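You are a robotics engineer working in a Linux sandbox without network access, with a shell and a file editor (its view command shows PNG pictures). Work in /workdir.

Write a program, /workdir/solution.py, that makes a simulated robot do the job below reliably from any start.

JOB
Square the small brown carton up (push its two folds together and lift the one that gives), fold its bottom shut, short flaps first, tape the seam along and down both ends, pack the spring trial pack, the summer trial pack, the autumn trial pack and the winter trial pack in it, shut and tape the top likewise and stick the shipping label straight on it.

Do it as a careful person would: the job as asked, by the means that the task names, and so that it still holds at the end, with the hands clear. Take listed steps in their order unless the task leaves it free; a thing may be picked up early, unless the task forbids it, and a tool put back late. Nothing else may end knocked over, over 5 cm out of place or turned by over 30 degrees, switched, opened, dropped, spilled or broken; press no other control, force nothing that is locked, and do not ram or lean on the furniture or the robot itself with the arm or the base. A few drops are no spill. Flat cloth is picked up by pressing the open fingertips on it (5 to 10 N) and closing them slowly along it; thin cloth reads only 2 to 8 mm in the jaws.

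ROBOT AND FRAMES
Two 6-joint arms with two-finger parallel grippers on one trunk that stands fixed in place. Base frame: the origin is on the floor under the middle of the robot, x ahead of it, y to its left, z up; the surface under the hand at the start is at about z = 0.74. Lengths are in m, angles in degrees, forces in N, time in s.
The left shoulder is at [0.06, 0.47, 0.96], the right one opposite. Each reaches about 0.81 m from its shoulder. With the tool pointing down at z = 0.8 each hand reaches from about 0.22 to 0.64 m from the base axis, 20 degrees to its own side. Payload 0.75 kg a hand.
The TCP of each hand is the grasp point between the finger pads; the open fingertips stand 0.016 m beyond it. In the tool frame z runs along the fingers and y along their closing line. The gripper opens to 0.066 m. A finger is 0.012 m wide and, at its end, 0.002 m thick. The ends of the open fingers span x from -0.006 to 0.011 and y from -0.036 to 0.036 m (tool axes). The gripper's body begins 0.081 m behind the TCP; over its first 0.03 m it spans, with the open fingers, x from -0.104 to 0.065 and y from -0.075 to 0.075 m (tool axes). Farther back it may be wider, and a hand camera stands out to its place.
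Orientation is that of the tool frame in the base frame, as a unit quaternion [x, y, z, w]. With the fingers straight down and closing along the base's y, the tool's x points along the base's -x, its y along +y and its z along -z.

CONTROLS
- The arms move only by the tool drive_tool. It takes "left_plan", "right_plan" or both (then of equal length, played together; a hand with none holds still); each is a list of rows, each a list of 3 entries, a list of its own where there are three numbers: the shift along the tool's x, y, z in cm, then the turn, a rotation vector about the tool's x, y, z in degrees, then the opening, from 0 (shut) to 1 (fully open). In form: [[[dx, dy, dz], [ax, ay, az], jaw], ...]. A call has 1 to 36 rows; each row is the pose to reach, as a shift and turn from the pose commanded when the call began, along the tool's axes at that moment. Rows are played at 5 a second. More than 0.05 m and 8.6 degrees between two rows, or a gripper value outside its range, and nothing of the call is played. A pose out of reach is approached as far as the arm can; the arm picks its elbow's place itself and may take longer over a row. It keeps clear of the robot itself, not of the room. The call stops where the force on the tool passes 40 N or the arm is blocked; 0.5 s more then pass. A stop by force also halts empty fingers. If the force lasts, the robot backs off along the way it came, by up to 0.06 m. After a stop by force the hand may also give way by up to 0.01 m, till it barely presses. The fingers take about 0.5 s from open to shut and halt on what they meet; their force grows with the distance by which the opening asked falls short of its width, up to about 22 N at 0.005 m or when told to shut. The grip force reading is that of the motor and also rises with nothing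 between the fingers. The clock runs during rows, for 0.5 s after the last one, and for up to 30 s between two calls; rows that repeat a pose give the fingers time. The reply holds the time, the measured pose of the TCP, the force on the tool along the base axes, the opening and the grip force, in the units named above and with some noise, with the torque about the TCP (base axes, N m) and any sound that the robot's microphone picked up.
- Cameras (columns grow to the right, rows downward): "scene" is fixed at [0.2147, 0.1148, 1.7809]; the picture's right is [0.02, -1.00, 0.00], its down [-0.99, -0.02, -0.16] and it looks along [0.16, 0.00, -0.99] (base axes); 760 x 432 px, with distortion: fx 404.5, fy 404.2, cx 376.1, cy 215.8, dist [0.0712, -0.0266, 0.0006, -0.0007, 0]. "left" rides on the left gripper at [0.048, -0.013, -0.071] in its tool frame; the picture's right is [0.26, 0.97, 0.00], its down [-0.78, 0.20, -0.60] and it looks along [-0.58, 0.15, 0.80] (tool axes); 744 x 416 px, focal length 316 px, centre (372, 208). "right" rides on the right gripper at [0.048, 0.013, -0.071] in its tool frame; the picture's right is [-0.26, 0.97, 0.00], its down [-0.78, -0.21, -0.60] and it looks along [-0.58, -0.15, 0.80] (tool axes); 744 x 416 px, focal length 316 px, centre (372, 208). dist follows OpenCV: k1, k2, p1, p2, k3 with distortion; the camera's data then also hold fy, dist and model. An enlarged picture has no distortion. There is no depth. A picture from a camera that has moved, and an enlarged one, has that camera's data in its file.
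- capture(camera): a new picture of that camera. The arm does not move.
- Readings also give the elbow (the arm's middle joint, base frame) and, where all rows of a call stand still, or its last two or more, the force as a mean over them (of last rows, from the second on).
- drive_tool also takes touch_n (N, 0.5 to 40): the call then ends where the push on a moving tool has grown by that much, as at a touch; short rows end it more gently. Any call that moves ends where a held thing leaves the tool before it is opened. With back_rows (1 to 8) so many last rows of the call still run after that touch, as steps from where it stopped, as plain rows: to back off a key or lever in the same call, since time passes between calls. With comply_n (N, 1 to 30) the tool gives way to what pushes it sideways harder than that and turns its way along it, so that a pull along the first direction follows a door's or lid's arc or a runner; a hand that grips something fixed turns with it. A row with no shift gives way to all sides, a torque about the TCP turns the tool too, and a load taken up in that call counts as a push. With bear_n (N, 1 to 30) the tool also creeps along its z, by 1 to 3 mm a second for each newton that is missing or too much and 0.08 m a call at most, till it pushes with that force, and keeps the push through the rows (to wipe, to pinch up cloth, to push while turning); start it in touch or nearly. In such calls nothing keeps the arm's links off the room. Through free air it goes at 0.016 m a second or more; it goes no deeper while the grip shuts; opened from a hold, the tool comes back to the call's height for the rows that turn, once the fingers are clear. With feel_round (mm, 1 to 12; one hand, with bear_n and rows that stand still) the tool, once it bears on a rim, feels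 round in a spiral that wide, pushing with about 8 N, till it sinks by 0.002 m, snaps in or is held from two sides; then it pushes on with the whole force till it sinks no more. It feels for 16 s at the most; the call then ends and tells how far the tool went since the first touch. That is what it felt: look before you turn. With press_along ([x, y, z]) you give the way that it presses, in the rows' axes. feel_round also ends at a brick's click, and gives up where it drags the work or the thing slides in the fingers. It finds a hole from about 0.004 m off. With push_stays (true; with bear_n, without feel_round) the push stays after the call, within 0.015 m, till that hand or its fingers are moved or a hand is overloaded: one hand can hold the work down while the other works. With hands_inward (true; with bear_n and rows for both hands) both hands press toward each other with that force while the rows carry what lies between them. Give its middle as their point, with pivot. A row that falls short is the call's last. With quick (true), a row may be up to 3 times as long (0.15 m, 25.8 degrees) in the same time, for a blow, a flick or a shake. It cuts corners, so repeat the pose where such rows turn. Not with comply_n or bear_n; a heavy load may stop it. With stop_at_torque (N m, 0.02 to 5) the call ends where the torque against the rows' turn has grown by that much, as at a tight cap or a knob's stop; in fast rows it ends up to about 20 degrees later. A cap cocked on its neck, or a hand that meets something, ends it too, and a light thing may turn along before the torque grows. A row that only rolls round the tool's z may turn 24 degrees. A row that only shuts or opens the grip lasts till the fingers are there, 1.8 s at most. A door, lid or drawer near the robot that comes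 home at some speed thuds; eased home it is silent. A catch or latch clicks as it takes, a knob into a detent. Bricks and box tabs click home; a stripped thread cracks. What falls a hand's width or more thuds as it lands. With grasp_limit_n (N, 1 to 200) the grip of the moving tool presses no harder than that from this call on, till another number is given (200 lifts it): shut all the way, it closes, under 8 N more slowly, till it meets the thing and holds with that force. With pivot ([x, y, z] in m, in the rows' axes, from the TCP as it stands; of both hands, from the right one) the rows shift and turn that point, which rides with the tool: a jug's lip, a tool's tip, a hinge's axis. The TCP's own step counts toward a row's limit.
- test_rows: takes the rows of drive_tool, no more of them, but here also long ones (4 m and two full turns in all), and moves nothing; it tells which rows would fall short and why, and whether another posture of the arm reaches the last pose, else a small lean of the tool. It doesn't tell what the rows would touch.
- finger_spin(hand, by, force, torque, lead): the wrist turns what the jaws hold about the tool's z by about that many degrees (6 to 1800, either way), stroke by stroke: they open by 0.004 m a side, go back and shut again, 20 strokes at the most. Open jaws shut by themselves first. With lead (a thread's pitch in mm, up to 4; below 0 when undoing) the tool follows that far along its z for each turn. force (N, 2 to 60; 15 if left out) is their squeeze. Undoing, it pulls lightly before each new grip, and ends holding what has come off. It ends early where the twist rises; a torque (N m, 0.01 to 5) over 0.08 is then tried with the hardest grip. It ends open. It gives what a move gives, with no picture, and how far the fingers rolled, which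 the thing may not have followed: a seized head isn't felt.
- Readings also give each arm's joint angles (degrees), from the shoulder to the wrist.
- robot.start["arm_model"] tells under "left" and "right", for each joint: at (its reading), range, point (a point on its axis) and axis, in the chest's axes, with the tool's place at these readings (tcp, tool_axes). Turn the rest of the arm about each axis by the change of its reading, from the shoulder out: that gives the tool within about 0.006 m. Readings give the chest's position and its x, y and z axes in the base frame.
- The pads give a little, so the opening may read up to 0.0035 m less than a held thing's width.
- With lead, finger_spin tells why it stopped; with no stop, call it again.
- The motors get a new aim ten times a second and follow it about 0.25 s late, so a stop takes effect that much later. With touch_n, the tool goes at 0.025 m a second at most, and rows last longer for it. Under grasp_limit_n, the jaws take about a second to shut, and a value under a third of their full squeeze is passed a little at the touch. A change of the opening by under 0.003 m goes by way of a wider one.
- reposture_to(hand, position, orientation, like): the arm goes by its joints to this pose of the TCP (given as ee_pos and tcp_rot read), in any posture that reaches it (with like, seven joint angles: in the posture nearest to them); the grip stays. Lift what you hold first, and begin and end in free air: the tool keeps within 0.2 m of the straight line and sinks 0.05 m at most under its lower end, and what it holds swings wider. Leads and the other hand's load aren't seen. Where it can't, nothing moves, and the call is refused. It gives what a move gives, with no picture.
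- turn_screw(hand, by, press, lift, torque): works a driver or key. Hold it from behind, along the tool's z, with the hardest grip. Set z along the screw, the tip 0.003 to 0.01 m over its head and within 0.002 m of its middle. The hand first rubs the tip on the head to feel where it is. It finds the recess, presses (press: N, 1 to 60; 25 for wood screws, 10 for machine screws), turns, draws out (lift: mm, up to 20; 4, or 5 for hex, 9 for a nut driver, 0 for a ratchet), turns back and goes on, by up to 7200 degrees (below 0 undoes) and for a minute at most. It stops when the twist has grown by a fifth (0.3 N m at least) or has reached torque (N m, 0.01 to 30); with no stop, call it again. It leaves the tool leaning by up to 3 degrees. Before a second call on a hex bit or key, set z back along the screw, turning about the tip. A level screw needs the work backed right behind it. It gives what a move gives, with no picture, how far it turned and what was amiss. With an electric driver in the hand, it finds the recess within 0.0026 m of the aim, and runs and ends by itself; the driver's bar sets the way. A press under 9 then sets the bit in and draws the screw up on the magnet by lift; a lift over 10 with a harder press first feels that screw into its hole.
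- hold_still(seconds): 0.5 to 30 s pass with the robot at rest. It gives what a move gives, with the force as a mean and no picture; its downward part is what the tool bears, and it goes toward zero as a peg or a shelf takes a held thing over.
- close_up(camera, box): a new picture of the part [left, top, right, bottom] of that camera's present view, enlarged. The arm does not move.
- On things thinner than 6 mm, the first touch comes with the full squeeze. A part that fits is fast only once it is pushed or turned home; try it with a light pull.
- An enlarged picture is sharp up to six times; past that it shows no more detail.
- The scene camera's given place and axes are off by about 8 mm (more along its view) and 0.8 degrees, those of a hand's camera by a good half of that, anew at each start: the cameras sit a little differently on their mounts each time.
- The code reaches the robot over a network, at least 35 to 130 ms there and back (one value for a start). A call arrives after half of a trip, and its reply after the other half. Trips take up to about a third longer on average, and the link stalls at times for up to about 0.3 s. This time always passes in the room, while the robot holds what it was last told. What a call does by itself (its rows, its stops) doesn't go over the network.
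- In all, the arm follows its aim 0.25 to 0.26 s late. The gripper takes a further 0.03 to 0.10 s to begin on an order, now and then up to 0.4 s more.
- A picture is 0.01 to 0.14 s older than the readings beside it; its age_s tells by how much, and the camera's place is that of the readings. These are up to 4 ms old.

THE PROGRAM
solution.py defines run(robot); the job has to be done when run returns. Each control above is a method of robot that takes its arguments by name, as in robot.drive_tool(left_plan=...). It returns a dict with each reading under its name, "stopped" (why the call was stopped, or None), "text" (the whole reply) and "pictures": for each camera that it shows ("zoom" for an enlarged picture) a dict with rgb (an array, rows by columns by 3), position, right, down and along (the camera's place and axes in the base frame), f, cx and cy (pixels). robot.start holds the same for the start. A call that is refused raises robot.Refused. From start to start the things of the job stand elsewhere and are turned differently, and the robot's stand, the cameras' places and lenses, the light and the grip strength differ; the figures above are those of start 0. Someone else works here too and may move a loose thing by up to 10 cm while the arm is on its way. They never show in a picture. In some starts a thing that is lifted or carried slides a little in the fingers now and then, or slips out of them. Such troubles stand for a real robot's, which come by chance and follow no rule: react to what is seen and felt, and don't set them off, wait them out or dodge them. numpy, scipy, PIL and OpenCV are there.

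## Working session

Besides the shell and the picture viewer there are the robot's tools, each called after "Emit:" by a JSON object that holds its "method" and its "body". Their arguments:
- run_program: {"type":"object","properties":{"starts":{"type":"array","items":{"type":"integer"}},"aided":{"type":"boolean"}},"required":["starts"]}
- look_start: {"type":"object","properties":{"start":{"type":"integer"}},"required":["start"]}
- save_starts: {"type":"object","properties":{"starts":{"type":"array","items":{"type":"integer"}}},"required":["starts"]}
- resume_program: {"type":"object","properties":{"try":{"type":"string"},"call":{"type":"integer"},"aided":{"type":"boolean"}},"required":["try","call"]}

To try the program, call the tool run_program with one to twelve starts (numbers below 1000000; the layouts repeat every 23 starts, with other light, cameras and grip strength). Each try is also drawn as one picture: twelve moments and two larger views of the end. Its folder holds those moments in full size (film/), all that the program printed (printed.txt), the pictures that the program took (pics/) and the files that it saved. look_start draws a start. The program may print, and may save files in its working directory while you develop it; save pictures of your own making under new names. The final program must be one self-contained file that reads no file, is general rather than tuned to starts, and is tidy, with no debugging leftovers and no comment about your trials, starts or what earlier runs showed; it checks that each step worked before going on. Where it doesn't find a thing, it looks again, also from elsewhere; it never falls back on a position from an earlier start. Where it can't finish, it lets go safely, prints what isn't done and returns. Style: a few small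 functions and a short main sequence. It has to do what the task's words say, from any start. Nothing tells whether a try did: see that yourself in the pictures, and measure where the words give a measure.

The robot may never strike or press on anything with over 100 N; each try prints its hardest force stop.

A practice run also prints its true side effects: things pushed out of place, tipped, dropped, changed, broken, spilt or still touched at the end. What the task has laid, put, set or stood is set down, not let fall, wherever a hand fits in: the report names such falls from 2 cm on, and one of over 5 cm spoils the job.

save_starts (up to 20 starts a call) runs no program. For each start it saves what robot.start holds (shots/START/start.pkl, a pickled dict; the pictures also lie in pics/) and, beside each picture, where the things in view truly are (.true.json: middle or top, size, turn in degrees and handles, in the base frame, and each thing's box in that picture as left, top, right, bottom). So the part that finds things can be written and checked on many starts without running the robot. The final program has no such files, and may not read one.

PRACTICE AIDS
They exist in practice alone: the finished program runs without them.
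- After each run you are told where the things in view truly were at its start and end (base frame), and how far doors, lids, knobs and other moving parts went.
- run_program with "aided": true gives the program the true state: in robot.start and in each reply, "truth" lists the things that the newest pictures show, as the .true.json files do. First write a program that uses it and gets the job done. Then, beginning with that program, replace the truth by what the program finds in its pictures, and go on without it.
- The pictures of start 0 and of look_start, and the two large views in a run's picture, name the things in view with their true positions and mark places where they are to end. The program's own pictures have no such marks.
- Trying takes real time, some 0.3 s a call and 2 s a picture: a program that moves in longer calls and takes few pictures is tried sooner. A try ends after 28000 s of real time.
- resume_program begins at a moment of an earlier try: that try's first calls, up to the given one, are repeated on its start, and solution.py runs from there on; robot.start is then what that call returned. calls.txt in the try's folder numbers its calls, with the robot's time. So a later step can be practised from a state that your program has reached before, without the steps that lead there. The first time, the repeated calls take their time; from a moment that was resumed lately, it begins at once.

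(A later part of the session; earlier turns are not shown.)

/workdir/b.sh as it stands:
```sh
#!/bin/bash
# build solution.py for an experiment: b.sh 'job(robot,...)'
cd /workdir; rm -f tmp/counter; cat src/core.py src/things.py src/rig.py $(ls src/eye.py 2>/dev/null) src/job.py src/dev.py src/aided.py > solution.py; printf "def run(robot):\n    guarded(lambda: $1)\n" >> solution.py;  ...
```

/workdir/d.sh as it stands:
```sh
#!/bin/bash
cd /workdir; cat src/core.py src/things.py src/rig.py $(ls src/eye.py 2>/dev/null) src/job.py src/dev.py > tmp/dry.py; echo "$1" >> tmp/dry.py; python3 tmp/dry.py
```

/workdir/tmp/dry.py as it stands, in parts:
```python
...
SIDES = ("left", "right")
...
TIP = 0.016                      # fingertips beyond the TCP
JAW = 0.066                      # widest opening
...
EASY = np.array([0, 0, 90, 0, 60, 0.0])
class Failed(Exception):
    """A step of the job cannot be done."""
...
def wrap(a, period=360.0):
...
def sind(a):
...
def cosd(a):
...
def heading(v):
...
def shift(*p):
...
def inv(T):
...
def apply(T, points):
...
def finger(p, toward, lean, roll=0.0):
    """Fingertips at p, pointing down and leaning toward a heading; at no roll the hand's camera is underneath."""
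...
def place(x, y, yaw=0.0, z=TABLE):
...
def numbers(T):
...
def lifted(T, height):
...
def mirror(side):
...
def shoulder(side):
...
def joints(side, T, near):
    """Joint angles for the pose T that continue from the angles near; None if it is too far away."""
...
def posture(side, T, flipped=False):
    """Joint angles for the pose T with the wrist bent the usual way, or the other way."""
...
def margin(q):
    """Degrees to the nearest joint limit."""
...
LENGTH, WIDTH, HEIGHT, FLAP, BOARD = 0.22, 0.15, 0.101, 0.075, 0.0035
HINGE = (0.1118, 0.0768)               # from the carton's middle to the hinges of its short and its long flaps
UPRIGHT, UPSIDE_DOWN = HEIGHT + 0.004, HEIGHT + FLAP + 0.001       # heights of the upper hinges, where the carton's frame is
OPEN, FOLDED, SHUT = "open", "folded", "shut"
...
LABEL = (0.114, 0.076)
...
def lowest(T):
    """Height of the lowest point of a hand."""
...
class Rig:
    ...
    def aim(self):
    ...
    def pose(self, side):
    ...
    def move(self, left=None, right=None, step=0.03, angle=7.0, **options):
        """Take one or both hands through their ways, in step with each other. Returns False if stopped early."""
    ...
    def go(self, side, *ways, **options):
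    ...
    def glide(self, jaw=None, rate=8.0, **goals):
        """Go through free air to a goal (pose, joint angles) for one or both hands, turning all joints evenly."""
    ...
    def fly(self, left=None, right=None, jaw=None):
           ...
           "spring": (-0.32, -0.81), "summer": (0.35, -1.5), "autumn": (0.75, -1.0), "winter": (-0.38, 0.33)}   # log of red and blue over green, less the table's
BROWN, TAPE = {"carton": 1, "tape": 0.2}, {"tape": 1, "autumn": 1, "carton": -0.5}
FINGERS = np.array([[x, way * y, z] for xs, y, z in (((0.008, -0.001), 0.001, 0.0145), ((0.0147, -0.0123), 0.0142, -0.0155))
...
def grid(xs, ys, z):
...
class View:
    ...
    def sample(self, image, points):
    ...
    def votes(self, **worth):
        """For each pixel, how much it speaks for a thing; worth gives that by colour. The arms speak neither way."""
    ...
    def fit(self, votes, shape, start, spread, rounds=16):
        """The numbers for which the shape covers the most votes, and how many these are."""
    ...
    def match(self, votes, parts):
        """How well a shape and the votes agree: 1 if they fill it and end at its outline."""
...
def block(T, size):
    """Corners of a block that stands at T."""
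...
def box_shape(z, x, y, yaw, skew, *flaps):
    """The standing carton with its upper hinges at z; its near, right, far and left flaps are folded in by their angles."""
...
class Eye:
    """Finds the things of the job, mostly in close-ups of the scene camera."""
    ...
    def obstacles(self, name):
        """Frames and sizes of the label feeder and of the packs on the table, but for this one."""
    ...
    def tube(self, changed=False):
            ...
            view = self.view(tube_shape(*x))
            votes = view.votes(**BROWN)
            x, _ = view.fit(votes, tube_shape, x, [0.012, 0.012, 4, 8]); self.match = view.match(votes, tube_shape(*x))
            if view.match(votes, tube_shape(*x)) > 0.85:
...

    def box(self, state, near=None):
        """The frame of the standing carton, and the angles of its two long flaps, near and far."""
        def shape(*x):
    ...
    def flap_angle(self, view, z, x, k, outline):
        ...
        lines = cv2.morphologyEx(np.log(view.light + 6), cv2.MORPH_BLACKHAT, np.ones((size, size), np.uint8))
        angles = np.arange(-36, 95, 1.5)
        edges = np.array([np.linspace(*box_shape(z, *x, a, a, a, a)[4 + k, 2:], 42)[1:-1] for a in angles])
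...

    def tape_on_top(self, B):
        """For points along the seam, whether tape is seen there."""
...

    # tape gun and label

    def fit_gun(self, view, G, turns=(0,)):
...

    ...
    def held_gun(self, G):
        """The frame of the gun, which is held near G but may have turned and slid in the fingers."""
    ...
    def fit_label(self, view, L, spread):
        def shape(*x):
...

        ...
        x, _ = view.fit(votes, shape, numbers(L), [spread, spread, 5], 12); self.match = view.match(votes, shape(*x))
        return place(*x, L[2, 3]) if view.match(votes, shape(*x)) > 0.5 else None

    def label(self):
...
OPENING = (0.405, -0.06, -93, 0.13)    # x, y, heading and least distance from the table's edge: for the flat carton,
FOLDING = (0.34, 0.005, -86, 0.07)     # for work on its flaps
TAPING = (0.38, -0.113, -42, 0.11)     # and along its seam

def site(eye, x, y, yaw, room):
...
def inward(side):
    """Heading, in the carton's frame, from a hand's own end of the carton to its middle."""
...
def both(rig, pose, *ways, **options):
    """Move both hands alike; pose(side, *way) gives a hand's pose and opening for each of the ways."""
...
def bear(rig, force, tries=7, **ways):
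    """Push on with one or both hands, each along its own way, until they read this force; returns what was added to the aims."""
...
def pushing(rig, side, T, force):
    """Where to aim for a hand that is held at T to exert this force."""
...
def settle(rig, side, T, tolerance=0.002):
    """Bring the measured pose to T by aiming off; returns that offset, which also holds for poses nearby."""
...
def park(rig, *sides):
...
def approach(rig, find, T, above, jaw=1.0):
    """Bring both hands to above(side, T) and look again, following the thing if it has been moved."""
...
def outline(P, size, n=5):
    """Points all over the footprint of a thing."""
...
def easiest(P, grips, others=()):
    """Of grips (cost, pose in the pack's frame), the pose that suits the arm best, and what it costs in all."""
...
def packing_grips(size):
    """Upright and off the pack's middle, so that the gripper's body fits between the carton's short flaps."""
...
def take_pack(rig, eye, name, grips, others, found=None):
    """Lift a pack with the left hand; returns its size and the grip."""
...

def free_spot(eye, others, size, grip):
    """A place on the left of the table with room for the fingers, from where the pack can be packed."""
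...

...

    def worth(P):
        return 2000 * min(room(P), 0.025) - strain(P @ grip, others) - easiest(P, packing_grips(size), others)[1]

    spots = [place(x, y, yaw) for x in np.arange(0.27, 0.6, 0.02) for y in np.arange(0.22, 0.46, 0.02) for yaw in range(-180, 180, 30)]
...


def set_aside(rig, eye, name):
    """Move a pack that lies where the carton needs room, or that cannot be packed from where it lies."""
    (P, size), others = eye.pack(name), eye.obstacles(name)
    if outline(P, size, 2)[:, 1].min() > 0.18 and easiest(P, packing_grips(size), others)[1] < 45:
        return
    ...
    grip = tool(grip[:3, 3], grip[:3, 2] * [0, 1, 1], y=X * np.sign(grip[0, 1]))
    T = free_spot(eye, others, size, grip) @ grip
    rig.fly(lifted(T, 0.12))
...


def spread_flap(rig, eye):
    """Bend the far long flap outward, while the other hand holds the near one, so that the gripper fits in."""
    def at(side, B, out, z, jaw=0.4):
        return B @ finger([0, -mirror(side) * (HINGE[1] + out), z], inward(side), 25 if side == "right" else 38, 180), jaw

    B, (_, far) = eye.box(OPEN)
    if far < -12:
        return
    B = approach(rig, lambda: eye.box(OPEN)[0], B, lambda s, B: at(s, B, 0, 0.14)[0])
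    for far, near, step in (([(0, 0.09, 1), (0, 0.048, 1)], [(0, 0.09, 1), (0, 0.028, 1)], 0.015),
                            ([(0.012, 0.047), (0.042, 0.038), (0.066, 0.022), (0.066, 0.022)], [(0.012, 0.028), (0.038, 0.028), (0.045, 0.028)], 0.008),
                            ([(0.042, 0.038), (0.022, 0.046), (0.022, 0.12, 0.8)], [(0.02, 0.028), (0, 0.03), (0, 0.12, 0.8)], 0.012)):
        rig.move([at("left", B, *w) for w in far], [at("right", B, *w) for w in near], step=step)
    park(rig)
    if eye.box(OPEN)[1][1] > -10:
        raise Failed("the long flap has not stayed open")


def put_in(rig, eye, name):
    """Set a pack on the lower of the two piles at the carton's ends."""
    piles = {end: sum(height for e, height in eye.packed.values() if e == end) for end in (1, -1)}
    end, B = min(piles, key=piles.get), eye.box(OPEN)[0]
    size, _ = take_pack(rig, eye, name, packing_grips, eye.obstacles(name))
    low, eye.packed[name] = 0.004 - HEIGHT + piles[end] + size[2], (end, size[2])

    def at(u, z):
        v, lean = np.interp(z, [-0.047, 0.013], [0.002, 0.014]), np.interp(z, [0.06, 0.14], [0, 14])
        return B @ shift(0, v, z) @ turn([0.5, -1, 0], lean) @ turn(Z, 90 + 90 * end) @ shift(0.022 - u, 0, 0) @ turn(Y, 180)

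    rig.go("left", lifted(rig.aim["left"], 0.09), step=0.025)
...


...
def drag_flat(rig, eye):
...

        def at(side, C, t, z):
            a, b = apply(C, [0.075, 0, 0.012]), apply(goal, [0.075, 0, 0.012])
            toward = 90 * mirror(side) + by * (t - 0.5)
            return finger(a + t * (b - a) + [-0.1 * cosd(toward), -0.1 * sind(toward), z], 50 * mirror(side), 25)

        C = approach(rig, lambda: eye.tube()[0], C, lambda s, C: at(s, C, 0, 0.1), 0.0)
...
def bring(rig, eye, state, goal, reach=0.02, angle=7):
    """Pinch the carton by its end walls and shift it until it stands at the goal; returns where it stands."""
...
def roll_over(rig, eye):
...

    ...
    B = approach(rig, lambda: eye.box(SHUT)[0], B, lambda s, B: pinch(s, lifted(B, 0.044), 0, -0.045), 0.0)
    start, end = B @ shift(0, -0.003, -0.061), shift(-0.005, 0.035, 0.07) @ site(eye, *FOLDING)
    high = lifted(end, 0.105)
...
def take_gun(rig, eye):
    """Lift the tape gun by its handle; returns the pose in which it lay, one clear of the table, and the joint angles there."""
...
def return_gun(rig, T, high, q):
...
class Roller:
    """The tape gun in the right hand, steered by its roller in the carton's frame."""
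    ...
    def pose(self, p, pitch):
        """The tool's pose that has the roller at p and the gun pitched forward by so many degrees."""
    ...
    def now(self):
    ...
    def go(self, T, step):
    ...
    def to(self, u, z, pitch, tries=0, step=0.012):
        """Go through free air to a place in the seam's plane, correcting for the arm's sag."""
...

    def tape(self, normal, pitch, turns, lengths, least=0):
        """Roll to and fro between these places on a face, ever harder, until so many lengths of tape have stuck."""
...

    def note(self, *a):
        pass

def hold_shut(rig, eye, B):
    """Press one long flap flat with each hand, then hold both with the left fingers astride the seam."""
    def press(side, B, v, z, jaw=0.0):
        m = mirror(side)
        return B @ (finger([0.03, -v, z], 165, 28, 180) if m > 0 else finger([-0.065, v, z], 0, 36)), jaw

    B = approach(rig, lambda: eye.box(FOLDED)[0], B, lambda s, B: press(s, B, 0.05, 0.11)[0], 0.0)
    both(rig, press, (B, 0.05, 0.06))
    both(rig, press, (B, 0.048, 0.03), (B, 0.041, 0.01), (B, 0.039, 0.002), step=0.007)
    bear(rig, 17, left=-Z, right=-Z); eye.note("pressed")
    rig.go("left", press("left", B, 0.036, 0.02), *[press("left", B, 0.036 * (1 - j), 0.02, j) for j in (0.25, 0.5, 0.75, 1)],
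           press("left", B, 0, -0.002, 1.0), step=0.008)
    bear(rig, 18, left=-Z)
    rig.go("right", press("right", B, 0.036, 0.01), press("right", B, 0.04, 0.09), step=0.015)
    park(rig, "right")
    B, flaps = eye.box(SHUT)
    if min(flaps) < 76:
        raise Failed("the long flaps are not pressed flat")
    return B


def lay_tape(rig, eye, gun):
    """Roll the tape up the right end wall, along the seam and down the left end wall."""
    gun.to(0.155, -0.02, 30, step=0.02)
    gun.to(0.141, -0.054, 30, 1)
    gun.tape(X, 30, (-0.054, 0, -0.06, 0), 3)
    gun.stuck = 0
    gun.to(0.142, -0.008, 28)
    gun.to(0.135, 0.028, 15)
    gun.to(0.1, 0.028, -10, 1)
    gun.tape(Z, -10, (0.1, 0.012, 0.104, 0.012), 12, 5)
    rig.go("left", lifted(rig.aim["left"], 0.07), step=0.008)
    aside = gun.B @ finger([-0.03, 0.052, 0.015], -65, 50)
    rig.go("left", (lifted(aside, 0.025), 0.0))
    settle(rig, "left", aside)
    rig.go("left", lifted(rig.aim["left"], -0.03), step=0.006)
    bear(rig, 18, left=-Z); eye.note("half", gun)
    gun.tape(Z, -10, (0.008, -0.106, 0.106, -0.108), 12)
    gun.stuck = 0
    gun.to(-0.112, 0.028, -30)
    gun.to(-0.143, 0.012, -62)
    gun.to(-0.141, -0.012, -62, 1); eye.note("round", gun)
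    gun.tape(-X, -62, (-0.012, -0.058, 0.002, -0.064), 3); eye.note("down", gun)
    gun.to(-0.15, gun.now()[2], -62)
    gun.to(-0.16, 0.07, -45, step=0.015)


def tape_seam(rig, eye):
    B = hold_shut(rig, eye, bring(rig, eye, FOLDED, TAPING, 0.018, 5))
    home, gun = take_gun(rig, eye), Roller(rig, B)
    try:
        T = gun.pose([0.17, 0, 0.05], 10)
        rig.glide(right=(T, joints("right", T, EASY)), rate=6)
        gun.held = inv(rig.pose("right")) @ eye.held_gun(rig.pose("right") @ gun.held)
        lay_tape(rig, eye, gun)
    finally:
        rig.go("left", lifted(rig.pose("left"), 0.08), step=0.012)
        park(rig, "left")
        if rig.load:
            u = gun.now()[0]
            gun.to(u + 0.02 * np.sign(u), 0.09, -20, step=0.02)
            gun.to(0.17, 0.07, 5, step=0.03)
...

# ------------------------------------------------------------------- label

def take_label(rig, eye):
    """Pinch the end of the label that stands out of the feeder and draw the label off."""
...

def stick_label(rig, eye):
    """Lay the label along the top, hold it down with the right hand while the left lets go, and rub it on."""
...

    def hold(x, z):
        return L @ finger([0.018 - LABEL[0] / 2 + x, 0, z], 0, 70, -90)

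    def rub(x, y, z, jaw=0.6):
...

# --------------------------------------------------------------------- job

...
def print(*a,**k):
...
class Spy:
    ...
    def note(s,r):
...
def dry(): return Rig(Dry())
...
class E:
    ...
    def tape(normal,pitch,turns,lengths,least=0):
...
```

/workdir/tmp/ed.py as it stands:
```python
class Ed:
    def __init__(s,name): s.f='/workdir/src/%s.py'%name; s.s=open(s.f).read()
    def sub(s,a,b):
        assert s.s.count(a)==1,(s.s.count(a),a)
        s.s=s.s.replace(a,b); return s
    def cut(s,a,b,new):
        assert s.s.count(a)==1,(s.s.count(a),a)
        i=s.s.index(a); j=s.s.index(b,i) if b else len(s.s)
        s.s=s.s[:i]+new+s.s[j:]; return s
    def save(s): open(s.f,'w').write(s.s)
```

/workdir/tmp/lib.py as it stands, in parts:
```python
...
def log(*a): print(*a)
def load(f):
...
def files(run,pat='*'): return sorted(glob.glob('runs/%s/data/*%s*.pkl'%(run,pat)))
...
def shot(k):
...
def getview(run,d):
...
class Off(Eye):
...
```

```bash
cd /workdir; cp -r src tmp/src_095; cat > tmp/e1.py <<'E'
exec(open('/workdir/tmp/ed.py').read())
j=Ed('job')
j.sub('TAPING = (0.38, -0.113, -42, 0.11) ','TAPING = (0.38, -0.13, -44, 0.11)  ')
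j.sub('''FOLDING = (0.34, 0.005, -86, 0.07)     # for work on its flaps
''','''FOLDING = (0.34, 0.005, -86, 0.07)     # for work on its flaps, for packing
PACKING = (0.335, 0.04, -86, 0.065)
''')
j.sub('shift(-0.005, 0.035, 0.07) @ site(eye, *FOLDING)','lifted(site(eye, *PACKING), 0.07)')
# D
j.sub('''            return finger(a + t * (b - a) + [-0.1 * cosd(toward), -0.1 * sind(toward), z], 50 * mirror(side), 25)
''','''            p = a + t * (b - a) + [-0.1 * cosd(toward), -0.1 * sind(toward), z]
            return finger(p, 50 * mirror(side), np.interp(np.linalg.norm(p - shoulder(side)), [0.62, 0.74], [25, 46]))
''')
# E
j.sub('''def set_aside(rig, eye, name):''','''def open_carton(B):
    """The room that the open carton takes."""
    return place(*numbers(B)), np.array([LENGTH + 0.03, WIDTH + 0.03, UPRIGHT + FLAP + 0.01])


def set_aside(rig, eye, name):''')
j.sub('''    if outline(P, size, 2)[:, 1].min() > 0.18 and easiest(P, packing_grips(size), others)[1] < 45:''',
'''    later = others + [open_carton(site(eye, *PACKING))]
    if outline(P, size, 2)[:, 1].min() > 0.18 and easiest(P, packing_grips(size), later)[1] < 45:''')
j.sub('free_spot(eye, others, size, grip) @ grip','free_spot(eye, others, later, size, grip) @ grip')
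j.sub('def free_spot(eye, others, size, grip):','def free_spot(eye, others, later, size, grip):')
j.sub('- easiest(P, packing_grips(size), others)[1]\n','- easiest(P, packing_grips(size), later)[1]\n')
j.sub('take_pack(rig, eye, name, packing_grips, eye.obstacles(name))','take_pack(rig, eye, name, packing_grips, eye.obstacles(name) + [open_carton(B)])')
# G
j.cut('def spread_flap(rig, eye):','def put_in','''def spread_flap(rig, eye):
    """Bend the far long flap outward, while the other hand holds the near one, so that the gripper fits in."""
    def at(side, B, out, z):
        return B @ finger([0, -mirror(side) * (HINGE[1] + out), z], inward(side), 25 if side == "right" else 38, 180)

    def pull(angle, force):
        far = at("left", B, JAW / 2 + 0.055 * sind(angle), 0.055 * cosd(angle))
        rig.move(pushing(rig, "left", far, force * B[:3, :3] @ [0, cosd(angle), -sind(angle)]),
                 pushing(rig, "right", at("right", B, JAW / 2, 0.028), -force * B[:3, 1]), step=0.008)
        far, near = (apply(inv(B) @ rig.pose(s), TIP * Z) for s in SIDES)
        return heading([far[2], far[1] - near[1] - JAW - WIDTH])

    B, (_, far) = eye.box(OPEN)
    if far < -12:
        return
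    B, angle = approach(rig, lambda: eye.box(OPEN)[0], B, lambda s, B: at(s, B, 0, 0.14)), 0
    rig.move([at("left", B, 0, 0.09), at("left", B, 0, 0.055)], [at("right", B, 0, 0.09), at("right", B, 0, 0.028)], step=0.015)
    for force in (4, 5, 6, 7.5, 9, 11):
        angle = pull(np.clip(angle + 24, 15, 52), force); log("   pull", force, round(angle), rig.force("left").round(), rig.force("right").round())
        if angle > 46:
            break
    rig.move([at("left", B, *w) for w in ((0.055, 0.048), (0.025, 0.055), (0.025, 0.12))],
             [at("right", B, *w) for w in ((0.028, 0.028), (0, 0.03), (0, 0.12))], step=0.012)
    park(rig)
    if eye.box(OPEN)[1][1] > -10:
        raise Failed("the long flap has not stayed open")


''')
# B
j.cut('def hold_shut(rig, eye, B):','def lay_tape','''def hold_shut(rig, eye, B):
    """Press one long flap flat with each hand, then hold both with the left fingers astride the seam."""
    def press(side, B, v, z, jaw=0.0):
        return B @ (finger([0.02, -v, z], 165, 28, 180) if side == "right" else finger([-0.065, v, z], 0, 36)), jaw

    def fold(side, angle, radius, force):
        T, _ = press(side, B, HINGE[1] - radius * sind(angle) + 0.003 * cosd(angle), radius * cosd(angle) + 0.003 * sind(angle))
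        return pushing(rig, side, T, force * B[:3, :3] @ [0, mirror(side) * cosd(angle), -sind(angle)])

    B = approach(rig, lambda: eye.box(FOLDED)[0], B, lambda s, B: press(s, B, 0.05, 0.11)[0], 0.0)
    both(rig, press, (B, 0.05, 0.06))
    both(rig, fold, (38, 0.052, 0), (44, 0.052, 5.5), (58, 0.05, 6.5), (70, 0.046, 7), (82, 0.042, 7), (90, 0.04, 7), step=0.007)
    bear(rig, 17, left=-Z, right=-Z); eye.note("pressed")
    rig.go("left", press("left", B, 0.036, 0.02), *[press("left", B, 0.036 * (1 - j), 0.02, j) for j in (0.25, 0.5, 0.75, 1)],
           press("left", B, 0, -0.002, 1.0), step=0.008)
    bear(rig, 18, left=-Z)
    rig.go("right", press("right", B, 0.036, 0.01), press("right", B, 0.04, 0.09), step=0.015)
    park(rig, "right")
    B = eye.box(SHUT)[0]
    _, v, z = apply(inv(B) @ rig.pose("left"), TIP * Z); log("   astride", round(1000 * v), round(1000 * z))
    if abs(v) > 0.02 or z > 0.015:
        raise Failed("the long flaps are not pressed flat")
    return B


''')
# A
j.cut('    def tape(self, normal, pitch','    def note(self','''    def tape(self, normal, pitch, start, end):
        """Roll along the top or an end wall, from one place on it to another."""
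        for t in np.linspace(start, end, 2 + int(abs(end - start) / (0.011 if normal @ Z else 0.0075))):
            self.press(np.array([t, 0, 0.0135] if normal @ Z else [0.125 * normal[0], 0, t]), pitch, normal, 12)

''')
j.sub('''        for sound in re.findall(r"\\b(?:rip|snap)\\b", self.rig.last["text"]):
            self.stuck = self.stuck + 1 if sound == "rip" else 0
''','''        self.stuck += len(re.findall(r"\\brip\\b", self.rig.last["text"]))
''')
j.cut('def lay_tape(rig, eye, gun):','# ------------------------------------------------------------------- label','''def lay_tape(rig, eye, gun):
    """Roll the tape up the right end wall, along the seam and down the left end wall."""
    gun.to(0.155, -0.02, 30, step=0.02)
    gun.to(0.141, -0.056, 30, 1)
    gun.tape(X, 30, -0.056, -0.002)
    gun.to(0.137, 0.028, 22)
    gun.to(0.1, 0.028, -10, 1)
    gun.tape(Z, -10, 0.1, 0.012)
    if gun.stuck < 4:
        raise Failed("the tape does not stick")
    rig.go("left", lifted(rig.aim["left"], 0.07), step=0.008)
    aside = gun.B @ finger([-0.03, 0.052, 0.015], -62, 50)
    rig.go("left", (lifted(aside, 0.025), 0.0))
    settle(rig, "left", aside)
    rig.go("left", lifted(rig.aim["left"], -0.03), step=0.006)
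    bear(rig, 18, left=-Z); eye.note("half", gun)
    gun.tape(Z, -10, 0.004, -0.098)
    gun.to(-0.112, 0.028, -30)
    gun.to(-0.143, 0.015, -54)
    gun.to(-0.141, -0.005, -62, 1); eye.note("round", gun)
    gun.tape(-X, -62, -0.005, -0.062); eye.note("down", gun)
    gun.to(-0.15, -0.03, -58)
    gun.to(-0.15, 0.035, -42, step=0.015)


def tape_seam(rig, eye):
    B = hold_shut(rig, eye, bring(rig, eye, FOLDED, TAPING, 0.018, 5))
    home, gun = take_gun(rig, eye), Roller(rig, B)
    try:
        T = gun.pose([0.175, 0, 0.035], 10)
        rig.glide(right=(T, joints("right", T, EASY)), rate=6)
        gun.held = inv(rig.pose("right")) @ eye.held_gun(rig.pose("right") @ gun.held)
        lay_tape(rig, eye, gun)
    finally:
        rig.go("left", lifted(rig.pose("left"), 0.08), step=0.012)
        park(rig, "left")
        if rig.load:
            u = gun.now()[0]
            gun.to(u + 0.015 * np.sign(u) * (gun.now()[2] < 0.02), 0.05, -35 if u < -0.1 else 0, step=0.02)
            gun.to(0.0, 0.06, -15, step=0.03)
            gun.to(0.17, 0.045, 0, step=0.03)
            return_gun(rig, *home)
    B = eye.box(SHUT)[0]; log("  tape", ''.join('#' if t else '.' for t in eye.tape_on_top(B)))
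    if eye.tape_on_top(B).mean() < 0.9:
        raise Failed("the tape does not cover the seam")
    rig.fly(**{s: B @ finger([0.19 * mirror(s), 0, 0.02], inward(s), 15) for s in SIDES}, jaw=1.0)
    for s in SIDES:
        eye.tape_on_wall(s, B)
    park(rig)


''')
# F
j.cut('def stick_label(rig, eye):','# --------------------------------------------------------------------- job','''def put_label(rig, eye, L):
    """Lay the label down at L, hold it with the right hand while the left lets go, and smooth it on."""
    def hold(x, z, lean=70):
        return L @ finger([0.018 - LABEL[0] / 2 + x, 0, z], 0, lean, -90)

    def rub(x, z, jaw=0.6):
        return L @ finger([x, 0, z], 180, 25, 180), jaw

    take_label(rig, eye)
    rig.fly(hold(0.02, 0.1))
    off = settle(rig, "left", hold(0.02, 0.085)); eye.note("hover")
    rig.go("left", off @ hold(0.02, 0.06), off @ hold(0.006, 0.03), off @ hold(0, 0.008), step=0.006); eye.note("laid")
    rig.fly(right=rub(0.03, 0.08)[0], jaw=0.6)
    rig.go("right", rub(0.03, 0.02))
    rig.go("right", rub(0.03, 0), step=0.006)
    down = bear(rig, 12, right=-Z)["right"][2, 3]; eye.note("held"); log("   down", down)
    rig.go("left", 0.2, off @ hold(-0.04, 0.006), step=0.005); eye.note("out")
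    rig.go("left", (hold(-0.048, 0.02, 52), 0.0), hold(-0.048, 0, 52), step=0.008)
    bear(rig, 16, left=-Z); eye.note("alone")
    rig.go("right", rub(0.03, 0.02))
    for jaw in (0.6, 0.25, 0.95):
        rig.go("right", rub(-0.052, 0.02, jaw), rub(-0.052, down, jaw), rub(0.062, down, jaw), rub(0.062, 0.02, jaw), step=0.01); eye.note("rubbed")
    rig.move(hold(-0.048, 0.08, 52), rub(0.05, 0.08))
    park(rig); eye.note("end")


def stick_label(rig, eye):
    L = eye.box(SHUT)[0] @ shift(0, 0.028, BOARD / 2)
    if eye.label_on(L) is None:
        put_label(rig, eye, L)
    B = eye.box(SHUT)[0]
    L = eye.label_on(B @ shift(0, 0.028, BOARD / 2))
    if L is None:
        raise Failed("the label is not on the carton")
    print("The label lies %.1f degrees off the carton's length." % abs(heading((inv(B) @ L)[:3, 0])))


''')
j.save()
e=Ed('eye')
e.sub('BROWN, TAPE = {"carton": 1, "tape": 0.2},','BROWN, TAPE = {"carton": 1, "tape": 0.2},')
e.sub('''            votes = view.votes(**BROWN)
            x = view.fit(votes, lambda *p: shape(*p, 0, *flaps)''','''            votes = view.votes(**BROWN, white=0 if state == SHUT else -0.7)
            x = view.fit(votes, lambda *p: shape(*p, 0, *flaps)''')
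e.sub('angles = np.arange(-36, 95, 1.5)','angles = outline + np.arange(-24, 25, 1.5)')
e.sub('''    # tape gun and label
''','''    def tape_on_wall(self, side, B):
        view = self.hand_view(side)
        strip = view.sample(view.votes(**TAPE), apply(B, grid(np.arange(0.02, -0.075, -0.003), np.arange(-0.012, 0.013, 0.003), 0)[..., [2, 1, 0]] + [mirror(side) * 0.1135, 0, 0]))
        log("  wall", side, ''.join('#' if t else '.' for t in (strip > 0).mean(axis=1) > 0.5))

    # tape gun and label
''')
e.sub('''        return place(*x, L[2, 3]) if view.match(votes, shape(*x)) > 0.5 else None
''','''        log("  label match %.2f" % self.match)
        return place(*x, L[2, 3]) if view.match(votes, shape(*x)) > 0.65 else None

    def label_on(self, L):
        """The label's frame, if it lies near L."""
        return self.fit_label(self.view(block(L, [LENGTH, WIDTH, 0])), L, 0.01)
''')
e.save()
E
python3 tmp/e1.py && python3 - <<'E'
exec(open('/workdir/tmp/lib.py').read())
# label match on carton, flap angle with narrow search
for f in files('095_start232','stick_label')+files('095_start235','box')[-2:]:
    d=load(f); v=getview(d); e=Eye.__new__(Eye); L=d['eye']['standing']@shift(0,0.028,BOARD/2); print(f,e.fit_label(v,L,0.01) is not None)
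    vo=v.votes(**BROWN,white=0); x=d['eye']['x']; print(v.match(vo,box_shape(L[2,3],*x)))
E
cat > tmp/d3.py <<'E'
for x in (0.3,0.4,0.5,0.56):
  for y in (-0.2,-0.09,0.05):
    for yaw in (-92,-60,-125):
      C=place(x,y,yaw); goal=place(0.405,-0.06,-93); by=wrap(-93-yaw); by=np.clip(1.1*by+np.clip(by,-4,4),-56,56); o=[]
      for side in SIDES:
        for t,z in ((0,0.1),(0,-0.01),(1,0.1)):
            a, b = apply(C, [0.075, 0, 0.012]), apply(goal, [0.075, 0, 0.012]); toward = 90 * mirror(side) + by * (t - 0.5)
            p = a + t * (b - a) + [-0.1 * cosd(toward), -0.1 * sind(toward), z]
            T=finger(p, 50 * mirror(side), np.interp(np.linalg.norm(p - shoulder(side)), [0.62, 0.74], [25, 46]))
            o.append('%4d/%.3f'%(margin(posture(side,T)),lowest(T)-p[2]))
      print(x,y,yaw,*o)
E
./d.sh "$(cat tmp/d3.py)"; python3 - <<'E'
exec(open('/workdir/tmp/lib.py').read())
for k in range(23):
    d,pic,T=shot(k); print(k,T['C']['centre'][:2],T['C']['yaw'],end=' | ')
E
```

```text
  label match 0.96
runs/095_start232/data/0705_stick_label_zoom.pkl True
0.9080225229263306
  label match 0.99
runs/095_start235/data/0638_box_zoom.pkl True
0.9353660941123962
  label match 0.99
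runs/095_start235/data/0639_box_zoom.pkl True
0.9419369101524353
0.3 -0.2 -92   18/0.000    8/0.000   30/0.000   25/0.000   13/0.000   54/0.000
0.3 -0.2 -60   18/0.000    8/0.000   27/0.000   39/0.000   37/0.000   49/0.000
0.3 -0.2 -125   19/0.000   10/0.000   32/0.000   14/0.000   -2/0.000   56/0.000
0.3 -0.09 -92   34/0.000   23/0.000   30/0.000   33/0.000   13/0.000   54/0.000
0.3 -0.09 -60   34/0.000   23/0.000   27/0.000   47/0.000   45/0.000   49/0.000
0.3 -0.09 -125   36/0.000   24/0.000   32/0.000   26/0.000   -1/0.000   56/0.000
0.3 0.05 -92   55/0.000   39/0.000   30/0.000   55/0.000   43/0.000   54/0.000
0.3 0.05 -60   54/0.000   39/0.000   27/0.000   52/0.000   37/0.000   49/0.000
0.3 0.05 -125   56/0.000   40/0.000   32/0.000   51/0.000   45/0.000   56/0.000
0.4 -0.2 -92   12/0.000    1/0.000   30/0.000   45/0.000   42/0.000   54/0.000
0.4 -0.2 -60   12/0.000    1/0.000   27/0.000   57/0.000   40/0.000   49/0.000
0.4 -0.2 -125   14/0.000    3/0.000   32/0.000   30/0.000   23/0.000   56/0.000
0.4 -0.09 -92   27/0.000   18/0.000   30/0.000   51/0.000   45/0.000   54/0.000
0.4 -0.09 -60   27/0.000   18/0.000   27/0.000   52/0.000   37/0.000   49/0.000
0.4 -0.09 -125   28/0.000   19/0.000   32/0.000   39/0.000   28/0.000   56/0.000
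0.4 0.05 -92   46/0.000   32/0.000   30/0.000   51/0.000   36/0.000   54/0.000
0.4 0.05 -60   45/0.000   32/0.000   27/0.000   41/0.000   28/0.000   49/0.000
0.4 0.05 -125   47/0.000   33/0.000   32/0.000   56/0.000   40/0.000   56/0.000
0.5 -0.2 -92  -99/0.000  -99/0.000   30/0.000   53/0.000   38/0.000   54/0.000
0.5 -0.2 -60  -99/0.000  -99/0.000   27/0.000   41/0.000   29/0.000   49/0.000
0.5 -0.2 -125  -99/0.000  -99/0.000   32/0.000   50/0.000   45/0.000   56/0.000
0.5 -0.09 -92   20/0.000   10/0.000   30/0.000   49/0.000   35/0.000   54/0.000
0.5 -0.09 -60   19/0.000   10/0.000   27/0.000   37/0.000   25/0.000   49/0.000
0.5 -0.09 -125   21/0.000   11/0.000   32/0.000   57/0.000   42/0.000   56/0.000
0.5 0.05 -92   34/0.000   23/0.000   30/0.000   39/0.000   27/0.000   54/0.000
0.5 0.05 -60   33/0.000   23/0.000   27/0.000   27/0.000   18/0.000   49/0.000
0.5 0.05 -125   35/0.000   24/0.000   32/0.000   46/0.000   33/0.000   56/0.000
0.56 -0.2 -92  -99/0.000  -99/0.000   30/0.000   44/0.000   31/0.000   54/0.000
0.56 -0.2 -60  -99/0.000  -99/0.000   27/0.000   31/0.000   20/0.000   49/0.000
0.56 -0.2 -125  -99/0.000  -99/0.000   32/0.000   55/0.000   39/0.000   56/0.000
0.56 -0.09 -92   13/0.000    1/0.000   30/0.000   40/0.000   28/0.000   54/0.000
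0.56 -0.09 -60   12/0.000    0/0.000   27/0.000   27/0.000   18/0.000   49/0.000
0.56 -0.09 -125   14/0.000    4/0.000   32/0.000   51/0.000   36/0.000   56/0.000
0.56 0.05 -92   27/0.000   17/0.000   30/0.000   30/0.000   20/0.000   54/0.000
0.56 0.05 -60   26/0.000   17/0.000   27/0.000   20/0.000   10/0.000   49/0.000
0.56 0.05 -125   28/0.000   18/0.000   32/0.000   39/0.000   27/0.000   56/0.000
0 [0.422, -0.049] -72.0 | 1 [0.471, -0.083] -66.0 | Traceback (most recent call last):
  File "<stdin>", line 3, in <module>
KeyError: 'C'
```

```bash
cd /workdir; cat > tmp/e2.py <<'E'
exec(open('/workdir/tmp/ed.py').read())
j=Ed('job')
j.sub('''        def at(side, C, t, z):
            a, b = apply(C, [0.075, 0, 0.012]), apply(goal, [0.075, 0, 0.012])
            toward = 90 * mirror(side) + by * (t - 0.5)
            p = a + t * (b - a) + [-0.1 * cosd(toward), -0.1 * sind(toward), z]
''','''        def at(side, C, t, z):
            a, b = apply(C, [0.075, 0, 0.012]), apply(goal, [0.075, 0, 0.012])
            toward, span = 90 * mirror(side) + by * (t - 0.5), np.interp(np.linalg.norm(a - shoulder(side)), [0.75, 0.83], [0.1, 0.16])
            p = a + t * (b - a) + [-span * cosd(toward), -span * sind(toward), z]
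''')
j.sub('return finger(p, 50 * mirror(side), np.interp(np.linalg.norm(p - shoulder(side)), [0.62, 0.74], [25, 46]))','return finger(p, 50 * mirror(side), np.interp(np.linalg.norm(p - shoulder(side)), [0.62, 0.73], [25, 47]))')
j.save()
E
python3 tmp/e2.py; sed -i 's/p = a + t \* (b - a) + \[-0.1 \* cosd(toward), -0.1 \* sind(toward), z\]/span=np.interp(np.linalg.norm(a - shoulder(side)), [0.75, 0.83], [0.1, 0.16]); p = a + t * (b - a) + [-span * cosd(toward), -span * sind(toward), z]/; s/0.62, 0.74\], \[25, 46/0.62, 0.73], [25, 47/' tmp/d3.py; ./d.sh "$(cat tmp/d3.py)" | grep -E "^0.5"
cat > tmp/d4.py <<'E'
class E:
    edge=0.2
    def note(s,*a): pass
    def box(s,*a): return B,[0,0]
    def label(s): return place(0.6,0.25,0,0.815)
def bear(rig,f,**w): return {s:np.eye(4) for s in w}
for x,y in((0.38,-0.13),(0.43,-0.145)):
  for z in (0.917,0.845):
    B=place(x,y,-44,z); g=dry(); print('== hold',x,z); hold_shut(g,E(),B); park(g)
    print('walls'); g.fly(**{s: B @ finger([0.19 * mirror(s), 0, 0.02], inward(s), 15) for s in SIDES}, jaw=1.0)
  g=dry(); print('== label'); put_label(g,E(),B@shift(0,0.028,0.002))
B=place(0.335,0.04,-86,0.845); g=dry(); print('== spread')
try: spread_flap(g,E())
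except Failed as e: print(e)
E
./d.sh "$(cat tmp/d4.py)" | awk '{print substr($0,1,130)}' | awk '/==|walls|LIMIT|pull/{print;next} {m=99; for(i=1;i<=NF;i++) if($i ~ /^m-?[0-9]+$/){v=substr($i,2)+0; if(v<m)m=v}; printf "%s ",m}'
```

```text
0.5 -0.2 -92   14/0.000    2/0.000   39/0.000   53/0.000   38/0.000   54/0.000
0.5 -0.2 -60   16/0.000    4/0.000   31/0.000   41/0.000   29/0.000   49/0.000
0.5 -0.2 -125   12/0.000    0/0.000   43/0.000   50/0.000   45/0.000   56/0.000
0.5 -0.09 -92   24/0.000   15/0.000   35/0.000   49/0.000   35/0.000   54/0.000
0.5 -0.09 -60   26/0.000   17/0.000   30/0.000   37/0.000   25/0.000   49/0.000
0.5 -0.09 -125   23/0.000   13/0.000   34/0.000   57/0.000   42/0.000   56/0.000
0.5 0.05 -92   34/0.000   23/0.000   30/0.000   39/0.000   27/0.000   54/0.000
0.5 0.05 -60   33/0.000   23/0.000   27/0.000   27/0.000   18/0.000   49/0.000
0.5 0.05 -125   35/0.000   24/0.000   32/0.000   46/0.000   33/0.000   56/0.000
0.56 -0.2 -92  -99/0.000  -99/0.000   39/0.000   44/0.000   31/0.000   54/0.000
0.56 -0.2 -60    1/0.000  -99/0.000   31/0.000   31/0.000   20/0.000   49/0.000
0.56 -0.2 -125  -99/0.000  -99/0.000   43/0.000   55/0.000   39/0.000   56/0.000
0.56 -0.09 -92   21/0.000   11/0.000   39/0.000   40/0.000   28/0.000   54/0.000
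0.56 -0.09 -60   22/0.000   12/0.000   31/0.000   27/0.000   18/0.000   49/0.000
0.56 -0.09 -125   18/0.000    8/0.000   39/0.000   51/0.000   36/0.000   56/0.000
0.56 0.05 -92   27/0.000   18/0.000   30/0.000   30/0.000   20/0.000   54/0.000
0.56 0.05 -60   27/0.000   17/0.000   27/0.000   21/0.000   11/0.000   49/0.000
0.56 0.05 -125   28/0.000   19/0.000   32/0.000   39/0.000   27/0.000   56/0.000
== hold 0.38 0.917
40 44 40 37 43 44 99 40 walls
33 == hold 0.38 0.845
43 40 34 31 47 47 99 35 walls
31 == label
48 34 31 32 31 35 30 37 34 32 99 30 8 34 30 30 30   LIMIT left -17.1 [ 0.3278 -0.0407  0.9369] [  69.   23.   98.  -64.   22. -192.]
-17   LIMIT left -14.7 [ 0.34   -0.0274  0.9435] [  68.   22.   98.  -62.   23. -187.]
  LIMIT left -9.8 [ 0.3514 -0.0137  0.9498] [  66.   20.   99.  -61.   24. -182.]
  LIMIT left -4.9 [0.3621 0.0005 0.9559] [  65.   19.  100.  -59.   26. -177.]
  LIMIT left -0.0 [0.372  0.0149 0.9617] [  64.   17.  100.  -58.   27. -173.]
-12 43 == hold 0.43 0.917
35 35 32 29 38 39 99 33 walls
19 == hold 0.43 0.845
35 32 27 25 41 47 99 29 walls
19 == label
48 34 31 32 23 28 25 28 26 25 99 25   LIMIT left -8.4 [ 0.3778 -0.0557  0.8769] [  64.   34.   91.  -75.   16. -183.]
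-8 26 22 22 22   LIMIT left -33.2 [ 0.3778 -0.0557  0.9369] [  64.   29.   88.  -51.   20. -208.]
-33   LIMIT left -30.6 [ 0.3877 -0.0419  0.9433] [  63.   27.   89.  -50.   21. -203.]
  LIMIT left -25.5 [ 0.397  -0.0277  0.9496] [  61.   26.   90.  -49.   23. -198.]
  LIMIT left -20.3 [ 0.4055 -0.0133  0.9556] [  60.   24.   91.  -48.   24. -193.]
  LIMIT left -15.2 [0.4133 0.0014 0.9614] [  59.   23.   92.  -47.   26. -188.]
  LIMIT left -10.0 [0.4204 0.0162 0.9669] [  58.   21.   93.  -45.   27. -182.]
  LIMIT left -4.9 [0.4268 0.0312 0.9723] [  57.   20.   94.  -44.   28. -177.]
-28 39 == spread
30 30 30    pull 4 47 [0 0 0] [0 0 0]
31 38 99 
```

```bash
cd /workdir; cat > tmp/e3.py <<'E'
exec(open('/workdir/tmp/ed.py').read())
j=Ed('job')
j.sub('''    def hold(x, z, lean=70):
        return L @ finger([0.018 - LABEL[0] / 2 + x, 0, z], 0, lean, -90)
''','''    def hold(x, z, lean=70, roll=-90):
        return L @ finger([0.018 - LABEL[0] / 2 + x, 0, z], 0, lean, roll)
''')
j.sub('''(hold(-0.048, 0.02, 52), 0.0), hold(-0.048, 0, 52), step=0.008)''','''(hold(-0.048, 0.02, 58, -60), 0.0), hold(-0.048, 0, 58, -60), step=0.008)''')
j.sub('hold(-0.048, 0.08, 52)','hold(-0.048, 0.08, 50, -30)')
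j.save()
E
python3 tmp/e3.py; ./d.sh "$(cat tmp/d4.py)" | awk '{print substr($0,1,130)}' | awk '/==|walls|LIMIT|pull/{print;next} {m=99; for(i=1;i<=NF;i++) if($i ~ /^m-?[0-9]+$/){v=substr($i,2)+0; if(v<m)m=v}; printf "%s ",m}'; ./b.sh 'job(robot,notes=3)'
```

```text
== hold 0.38 0.917
40 44 40 37 43 44 99 40 walls
33 == hold 0.38 0.845
43 40 34 31 47 47 99 35 walls
31 == label
48 34 31 32 31 35 30 37 34 32 99 30 3 34 30 30 30   LIMIT left -85.3 [ 0.3281 -0.0409  0.9373] [  69.   23.   96.  -55.   23. -260.]
-85   LIMIT left -82.6 [ 0.3378 -0.0298  0.9425] [  68.   22.   97.  -54.   24. -255.]
  LIMIT left -77.1 [ 0.347  -0.0184  0.9476] [  66.   21.   97.  -53.   25. -249.]
  LIMIT left -71.6 [ 0.3557 -0.0068  0.9525] [  65.   20.   98.  -52.   26. -244.]
  LIMIT left -66.1 [0.3639 0.0051 0.9572] [  64.   18.   99.  -51.   27. -238.]
  LIMIT left -60.7 [0.3715 0.0172 0.9618] [  63.   17.   99.  -50.   28. -233.]
  LIMIT left -55.2 [0.3786 0.0295 0.9662] [  62.   16.  100.  -49.   30. -227.]
  LIMIT left -49.7 [0.3852 0.0419 0.9704] [  61.   15.  100.  -48.   31. -222.]
  LIMIT left -44.3 [0.3912 0.0544 0.9745] [  60.   14.  101.  -47.   32. -217.]
  LIMIT left -38.8 [0.3967 0.067  0.9784] [  59.   13.  102.  -46.   33. -211.]
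  LIMIT left -33.3 [0.4016 0.0797 0.9821] [  58.   12.  102.  -45.   34. -206.]
  LIMIT left -27.8 [0.406  0.0924 0.9857] [  56.   10.  103.  -44.   35. -200.]
  LIMIT left -22.4 [0.4099 0.1052 0.9892] [  55.    9.  103.  -43.   36. -195.]
  LIMIT left -16.9 [0.4132 0.118  0.9924] [  54.    8.  104.  -42.   37. -189.]
  LIMIT left -11.4 [0.416  0.1307 0.9956] [  53.    7.  105.  -41.   39. -184.]
  LIMIT left -6.0 [0.4183 0.1434 0.9985] [  52.    6.  105.  -40.   40. -178.]
  LIMIT left -0.5 [0.42   0.156  1.0014] [  51.    5.  106.  -38.   41. -173.]
-80 43 == hold 0.43 0.917
35 35 32 29 38 39 99 33 walls
19 == hold 0.43 0.845
35 32 27 25 41 47 99 29 walls
19 == label
48 34 31 32 23 28 25 28 26 25 99 25   LIMIT left -4.8 [ 0.3771 -0.055   0.8755] [  64.   35.   95. -108.   18. -180.]
-5 26 22 22 22   LIMIT left -100.9 [ 0.3781 -0.0559  0.9373] [  64.   29.   86.  -43.   22. -276.]
-101   LIMIT left -97.9 [ 0.3862 -0.0439  0.9427] [  63.   28.   87.  -43.   23. -270.]
  LIMIT left -92.0 [ 0.3939 -0.0317  0.948 ] [  62.   26.   88.  -42.   24. -264.]
  LIMIT left -86.1 [ 0.401  -0.0193  0.9531] [  61.   25.   89.  -41.   26. -258.]
  LIMIT left -80.2 [ 0.4076 -0.0067  0.9581] [  60.   24.   90.  -40.   27. -252.]
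  LIMIT left -74.3 [0.4137 0.006  0.9629] [  58.   22.   91.  -39.   28. -246.]
  LIMIT left -68.4 [0.4193 0.0189 0.9675] [  57.   21.   91.  -38.   29. -240.]
  LIMIT left -62.5 [0.4243 0.0319 0.972 ] [  56.   20.   92.  -37.   30. -235.]
  LIMIT left -56.6 [0.4288 0.0449 0.9763] [  55.   18.   93.  -37.   31. -229.]
  LIMIT left -50.7 [0.4328 0.058  0.9805] [  54.   17.   94.  -36.   32. -223.]
  LIMIT left -44.8 [0.4363 0.0711 0.9845] [  53.   16.   95.  -35.   34. -217.]
  LIMIT left -38.9 [0.4392 0.0842 0.9884] [  52.   15.   95.  -34.   35. -211.]
  LIMIT left -33.0 [0.4417 0.0973 0.9921] [  51.   13.   96.  -33.   36. -205.]
  LIMIT left -27.1 [0.4436 0.1104 0.9956] [  50.   12.   97.  -32.   37. -199.]
  LIMIT left -21.2 [0.445  0.1235 0.999 ] [  49.   11.   98.  -32.   38. -193.]
  LIMIT left -15.3 [0.446  0.1364 1.0022] [  48.    9.   99.  -31.   39. -187.]
  LIMIT left -9.4 [0.4464 0.1493 1.0053] [  47.    8.   99.  -30.   41. -181.]
  LIMIT left -3.5 [0.4464 0.162  1.0083] [  46.    7.  100.  -29.   42. -176.]
-95 39 == spread
30 30 30    pull 4 47 [0 0 0] [0 0 0]
31 38 99 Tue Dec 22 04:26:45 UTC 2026
```

```bash
cd /workdir; cat > tmp/e4.py <<'E'
exec(open('/workdir/tmp/ed.py').read())
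j=Ed('job')
j.sub('''    def hold(x, z, lean=70, roll=-90):
        return L @ finger([0.018 - LABEL[0] / 2 + x, 0, z], 0, lean, roll)
''','''    def hold(x, z):
        return L @ finger([0.018 - LABEL[0] / 2 + x, 0, z], 0, 70, -90)
''')
j.sub('''(hold(-0.048, 0.02, 58, -60), 0.0), hold(-0.048, 0, 58, -60), step=0.008)''','''(off @ hold(-0.045, 0.008), 0.0), off @ hold(-0.045, -0.004), step=0.008)''')
j.sub('hold(-0.048, 0.08, 50, -30)','hold(-0.045, 0.08)')
j.save()
E
python3 tmp/e4.py; ./d.sh "$(cat tmp/d4.py)" | awk '{print substr($0,1,130)}' | awk '/==|walls|LIMIT|pull/{print;next} {m=99; for(i=1;i<=NF;i++) if($i ~ /^m-?[0-9]+$/){v=substr($i,2)+0; if(v<m)m=v}; printf "%s ",m}' | head -30; ./b.sh 'job(robot,notes=3)'
```

```text
== hold 0.38 0.917
40 44 40 37 43 44 99 40 walls
33 == hold 0.38 0.845
43 40 34 31 47 47 99 35 walls
31 == label
48 34 31 32 31 35 30 37 34 32 99 30 33 34 30 30 30 33 38 43 == hold 0.43 0.917
35 35 32 29 38 39 99 33 walls
19 == hold 0.43 0.845
35 32 27 25 41 47 99 29 walls
19 == label
48 34 31 32 23 28 25 28 26 25 99 25 29 26 22 22 22 24 28 39 == spread
30 30 30    pull 4 47 [0 0 0] [0 0 0]
31 38 99 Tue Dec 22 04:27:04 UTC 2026
```

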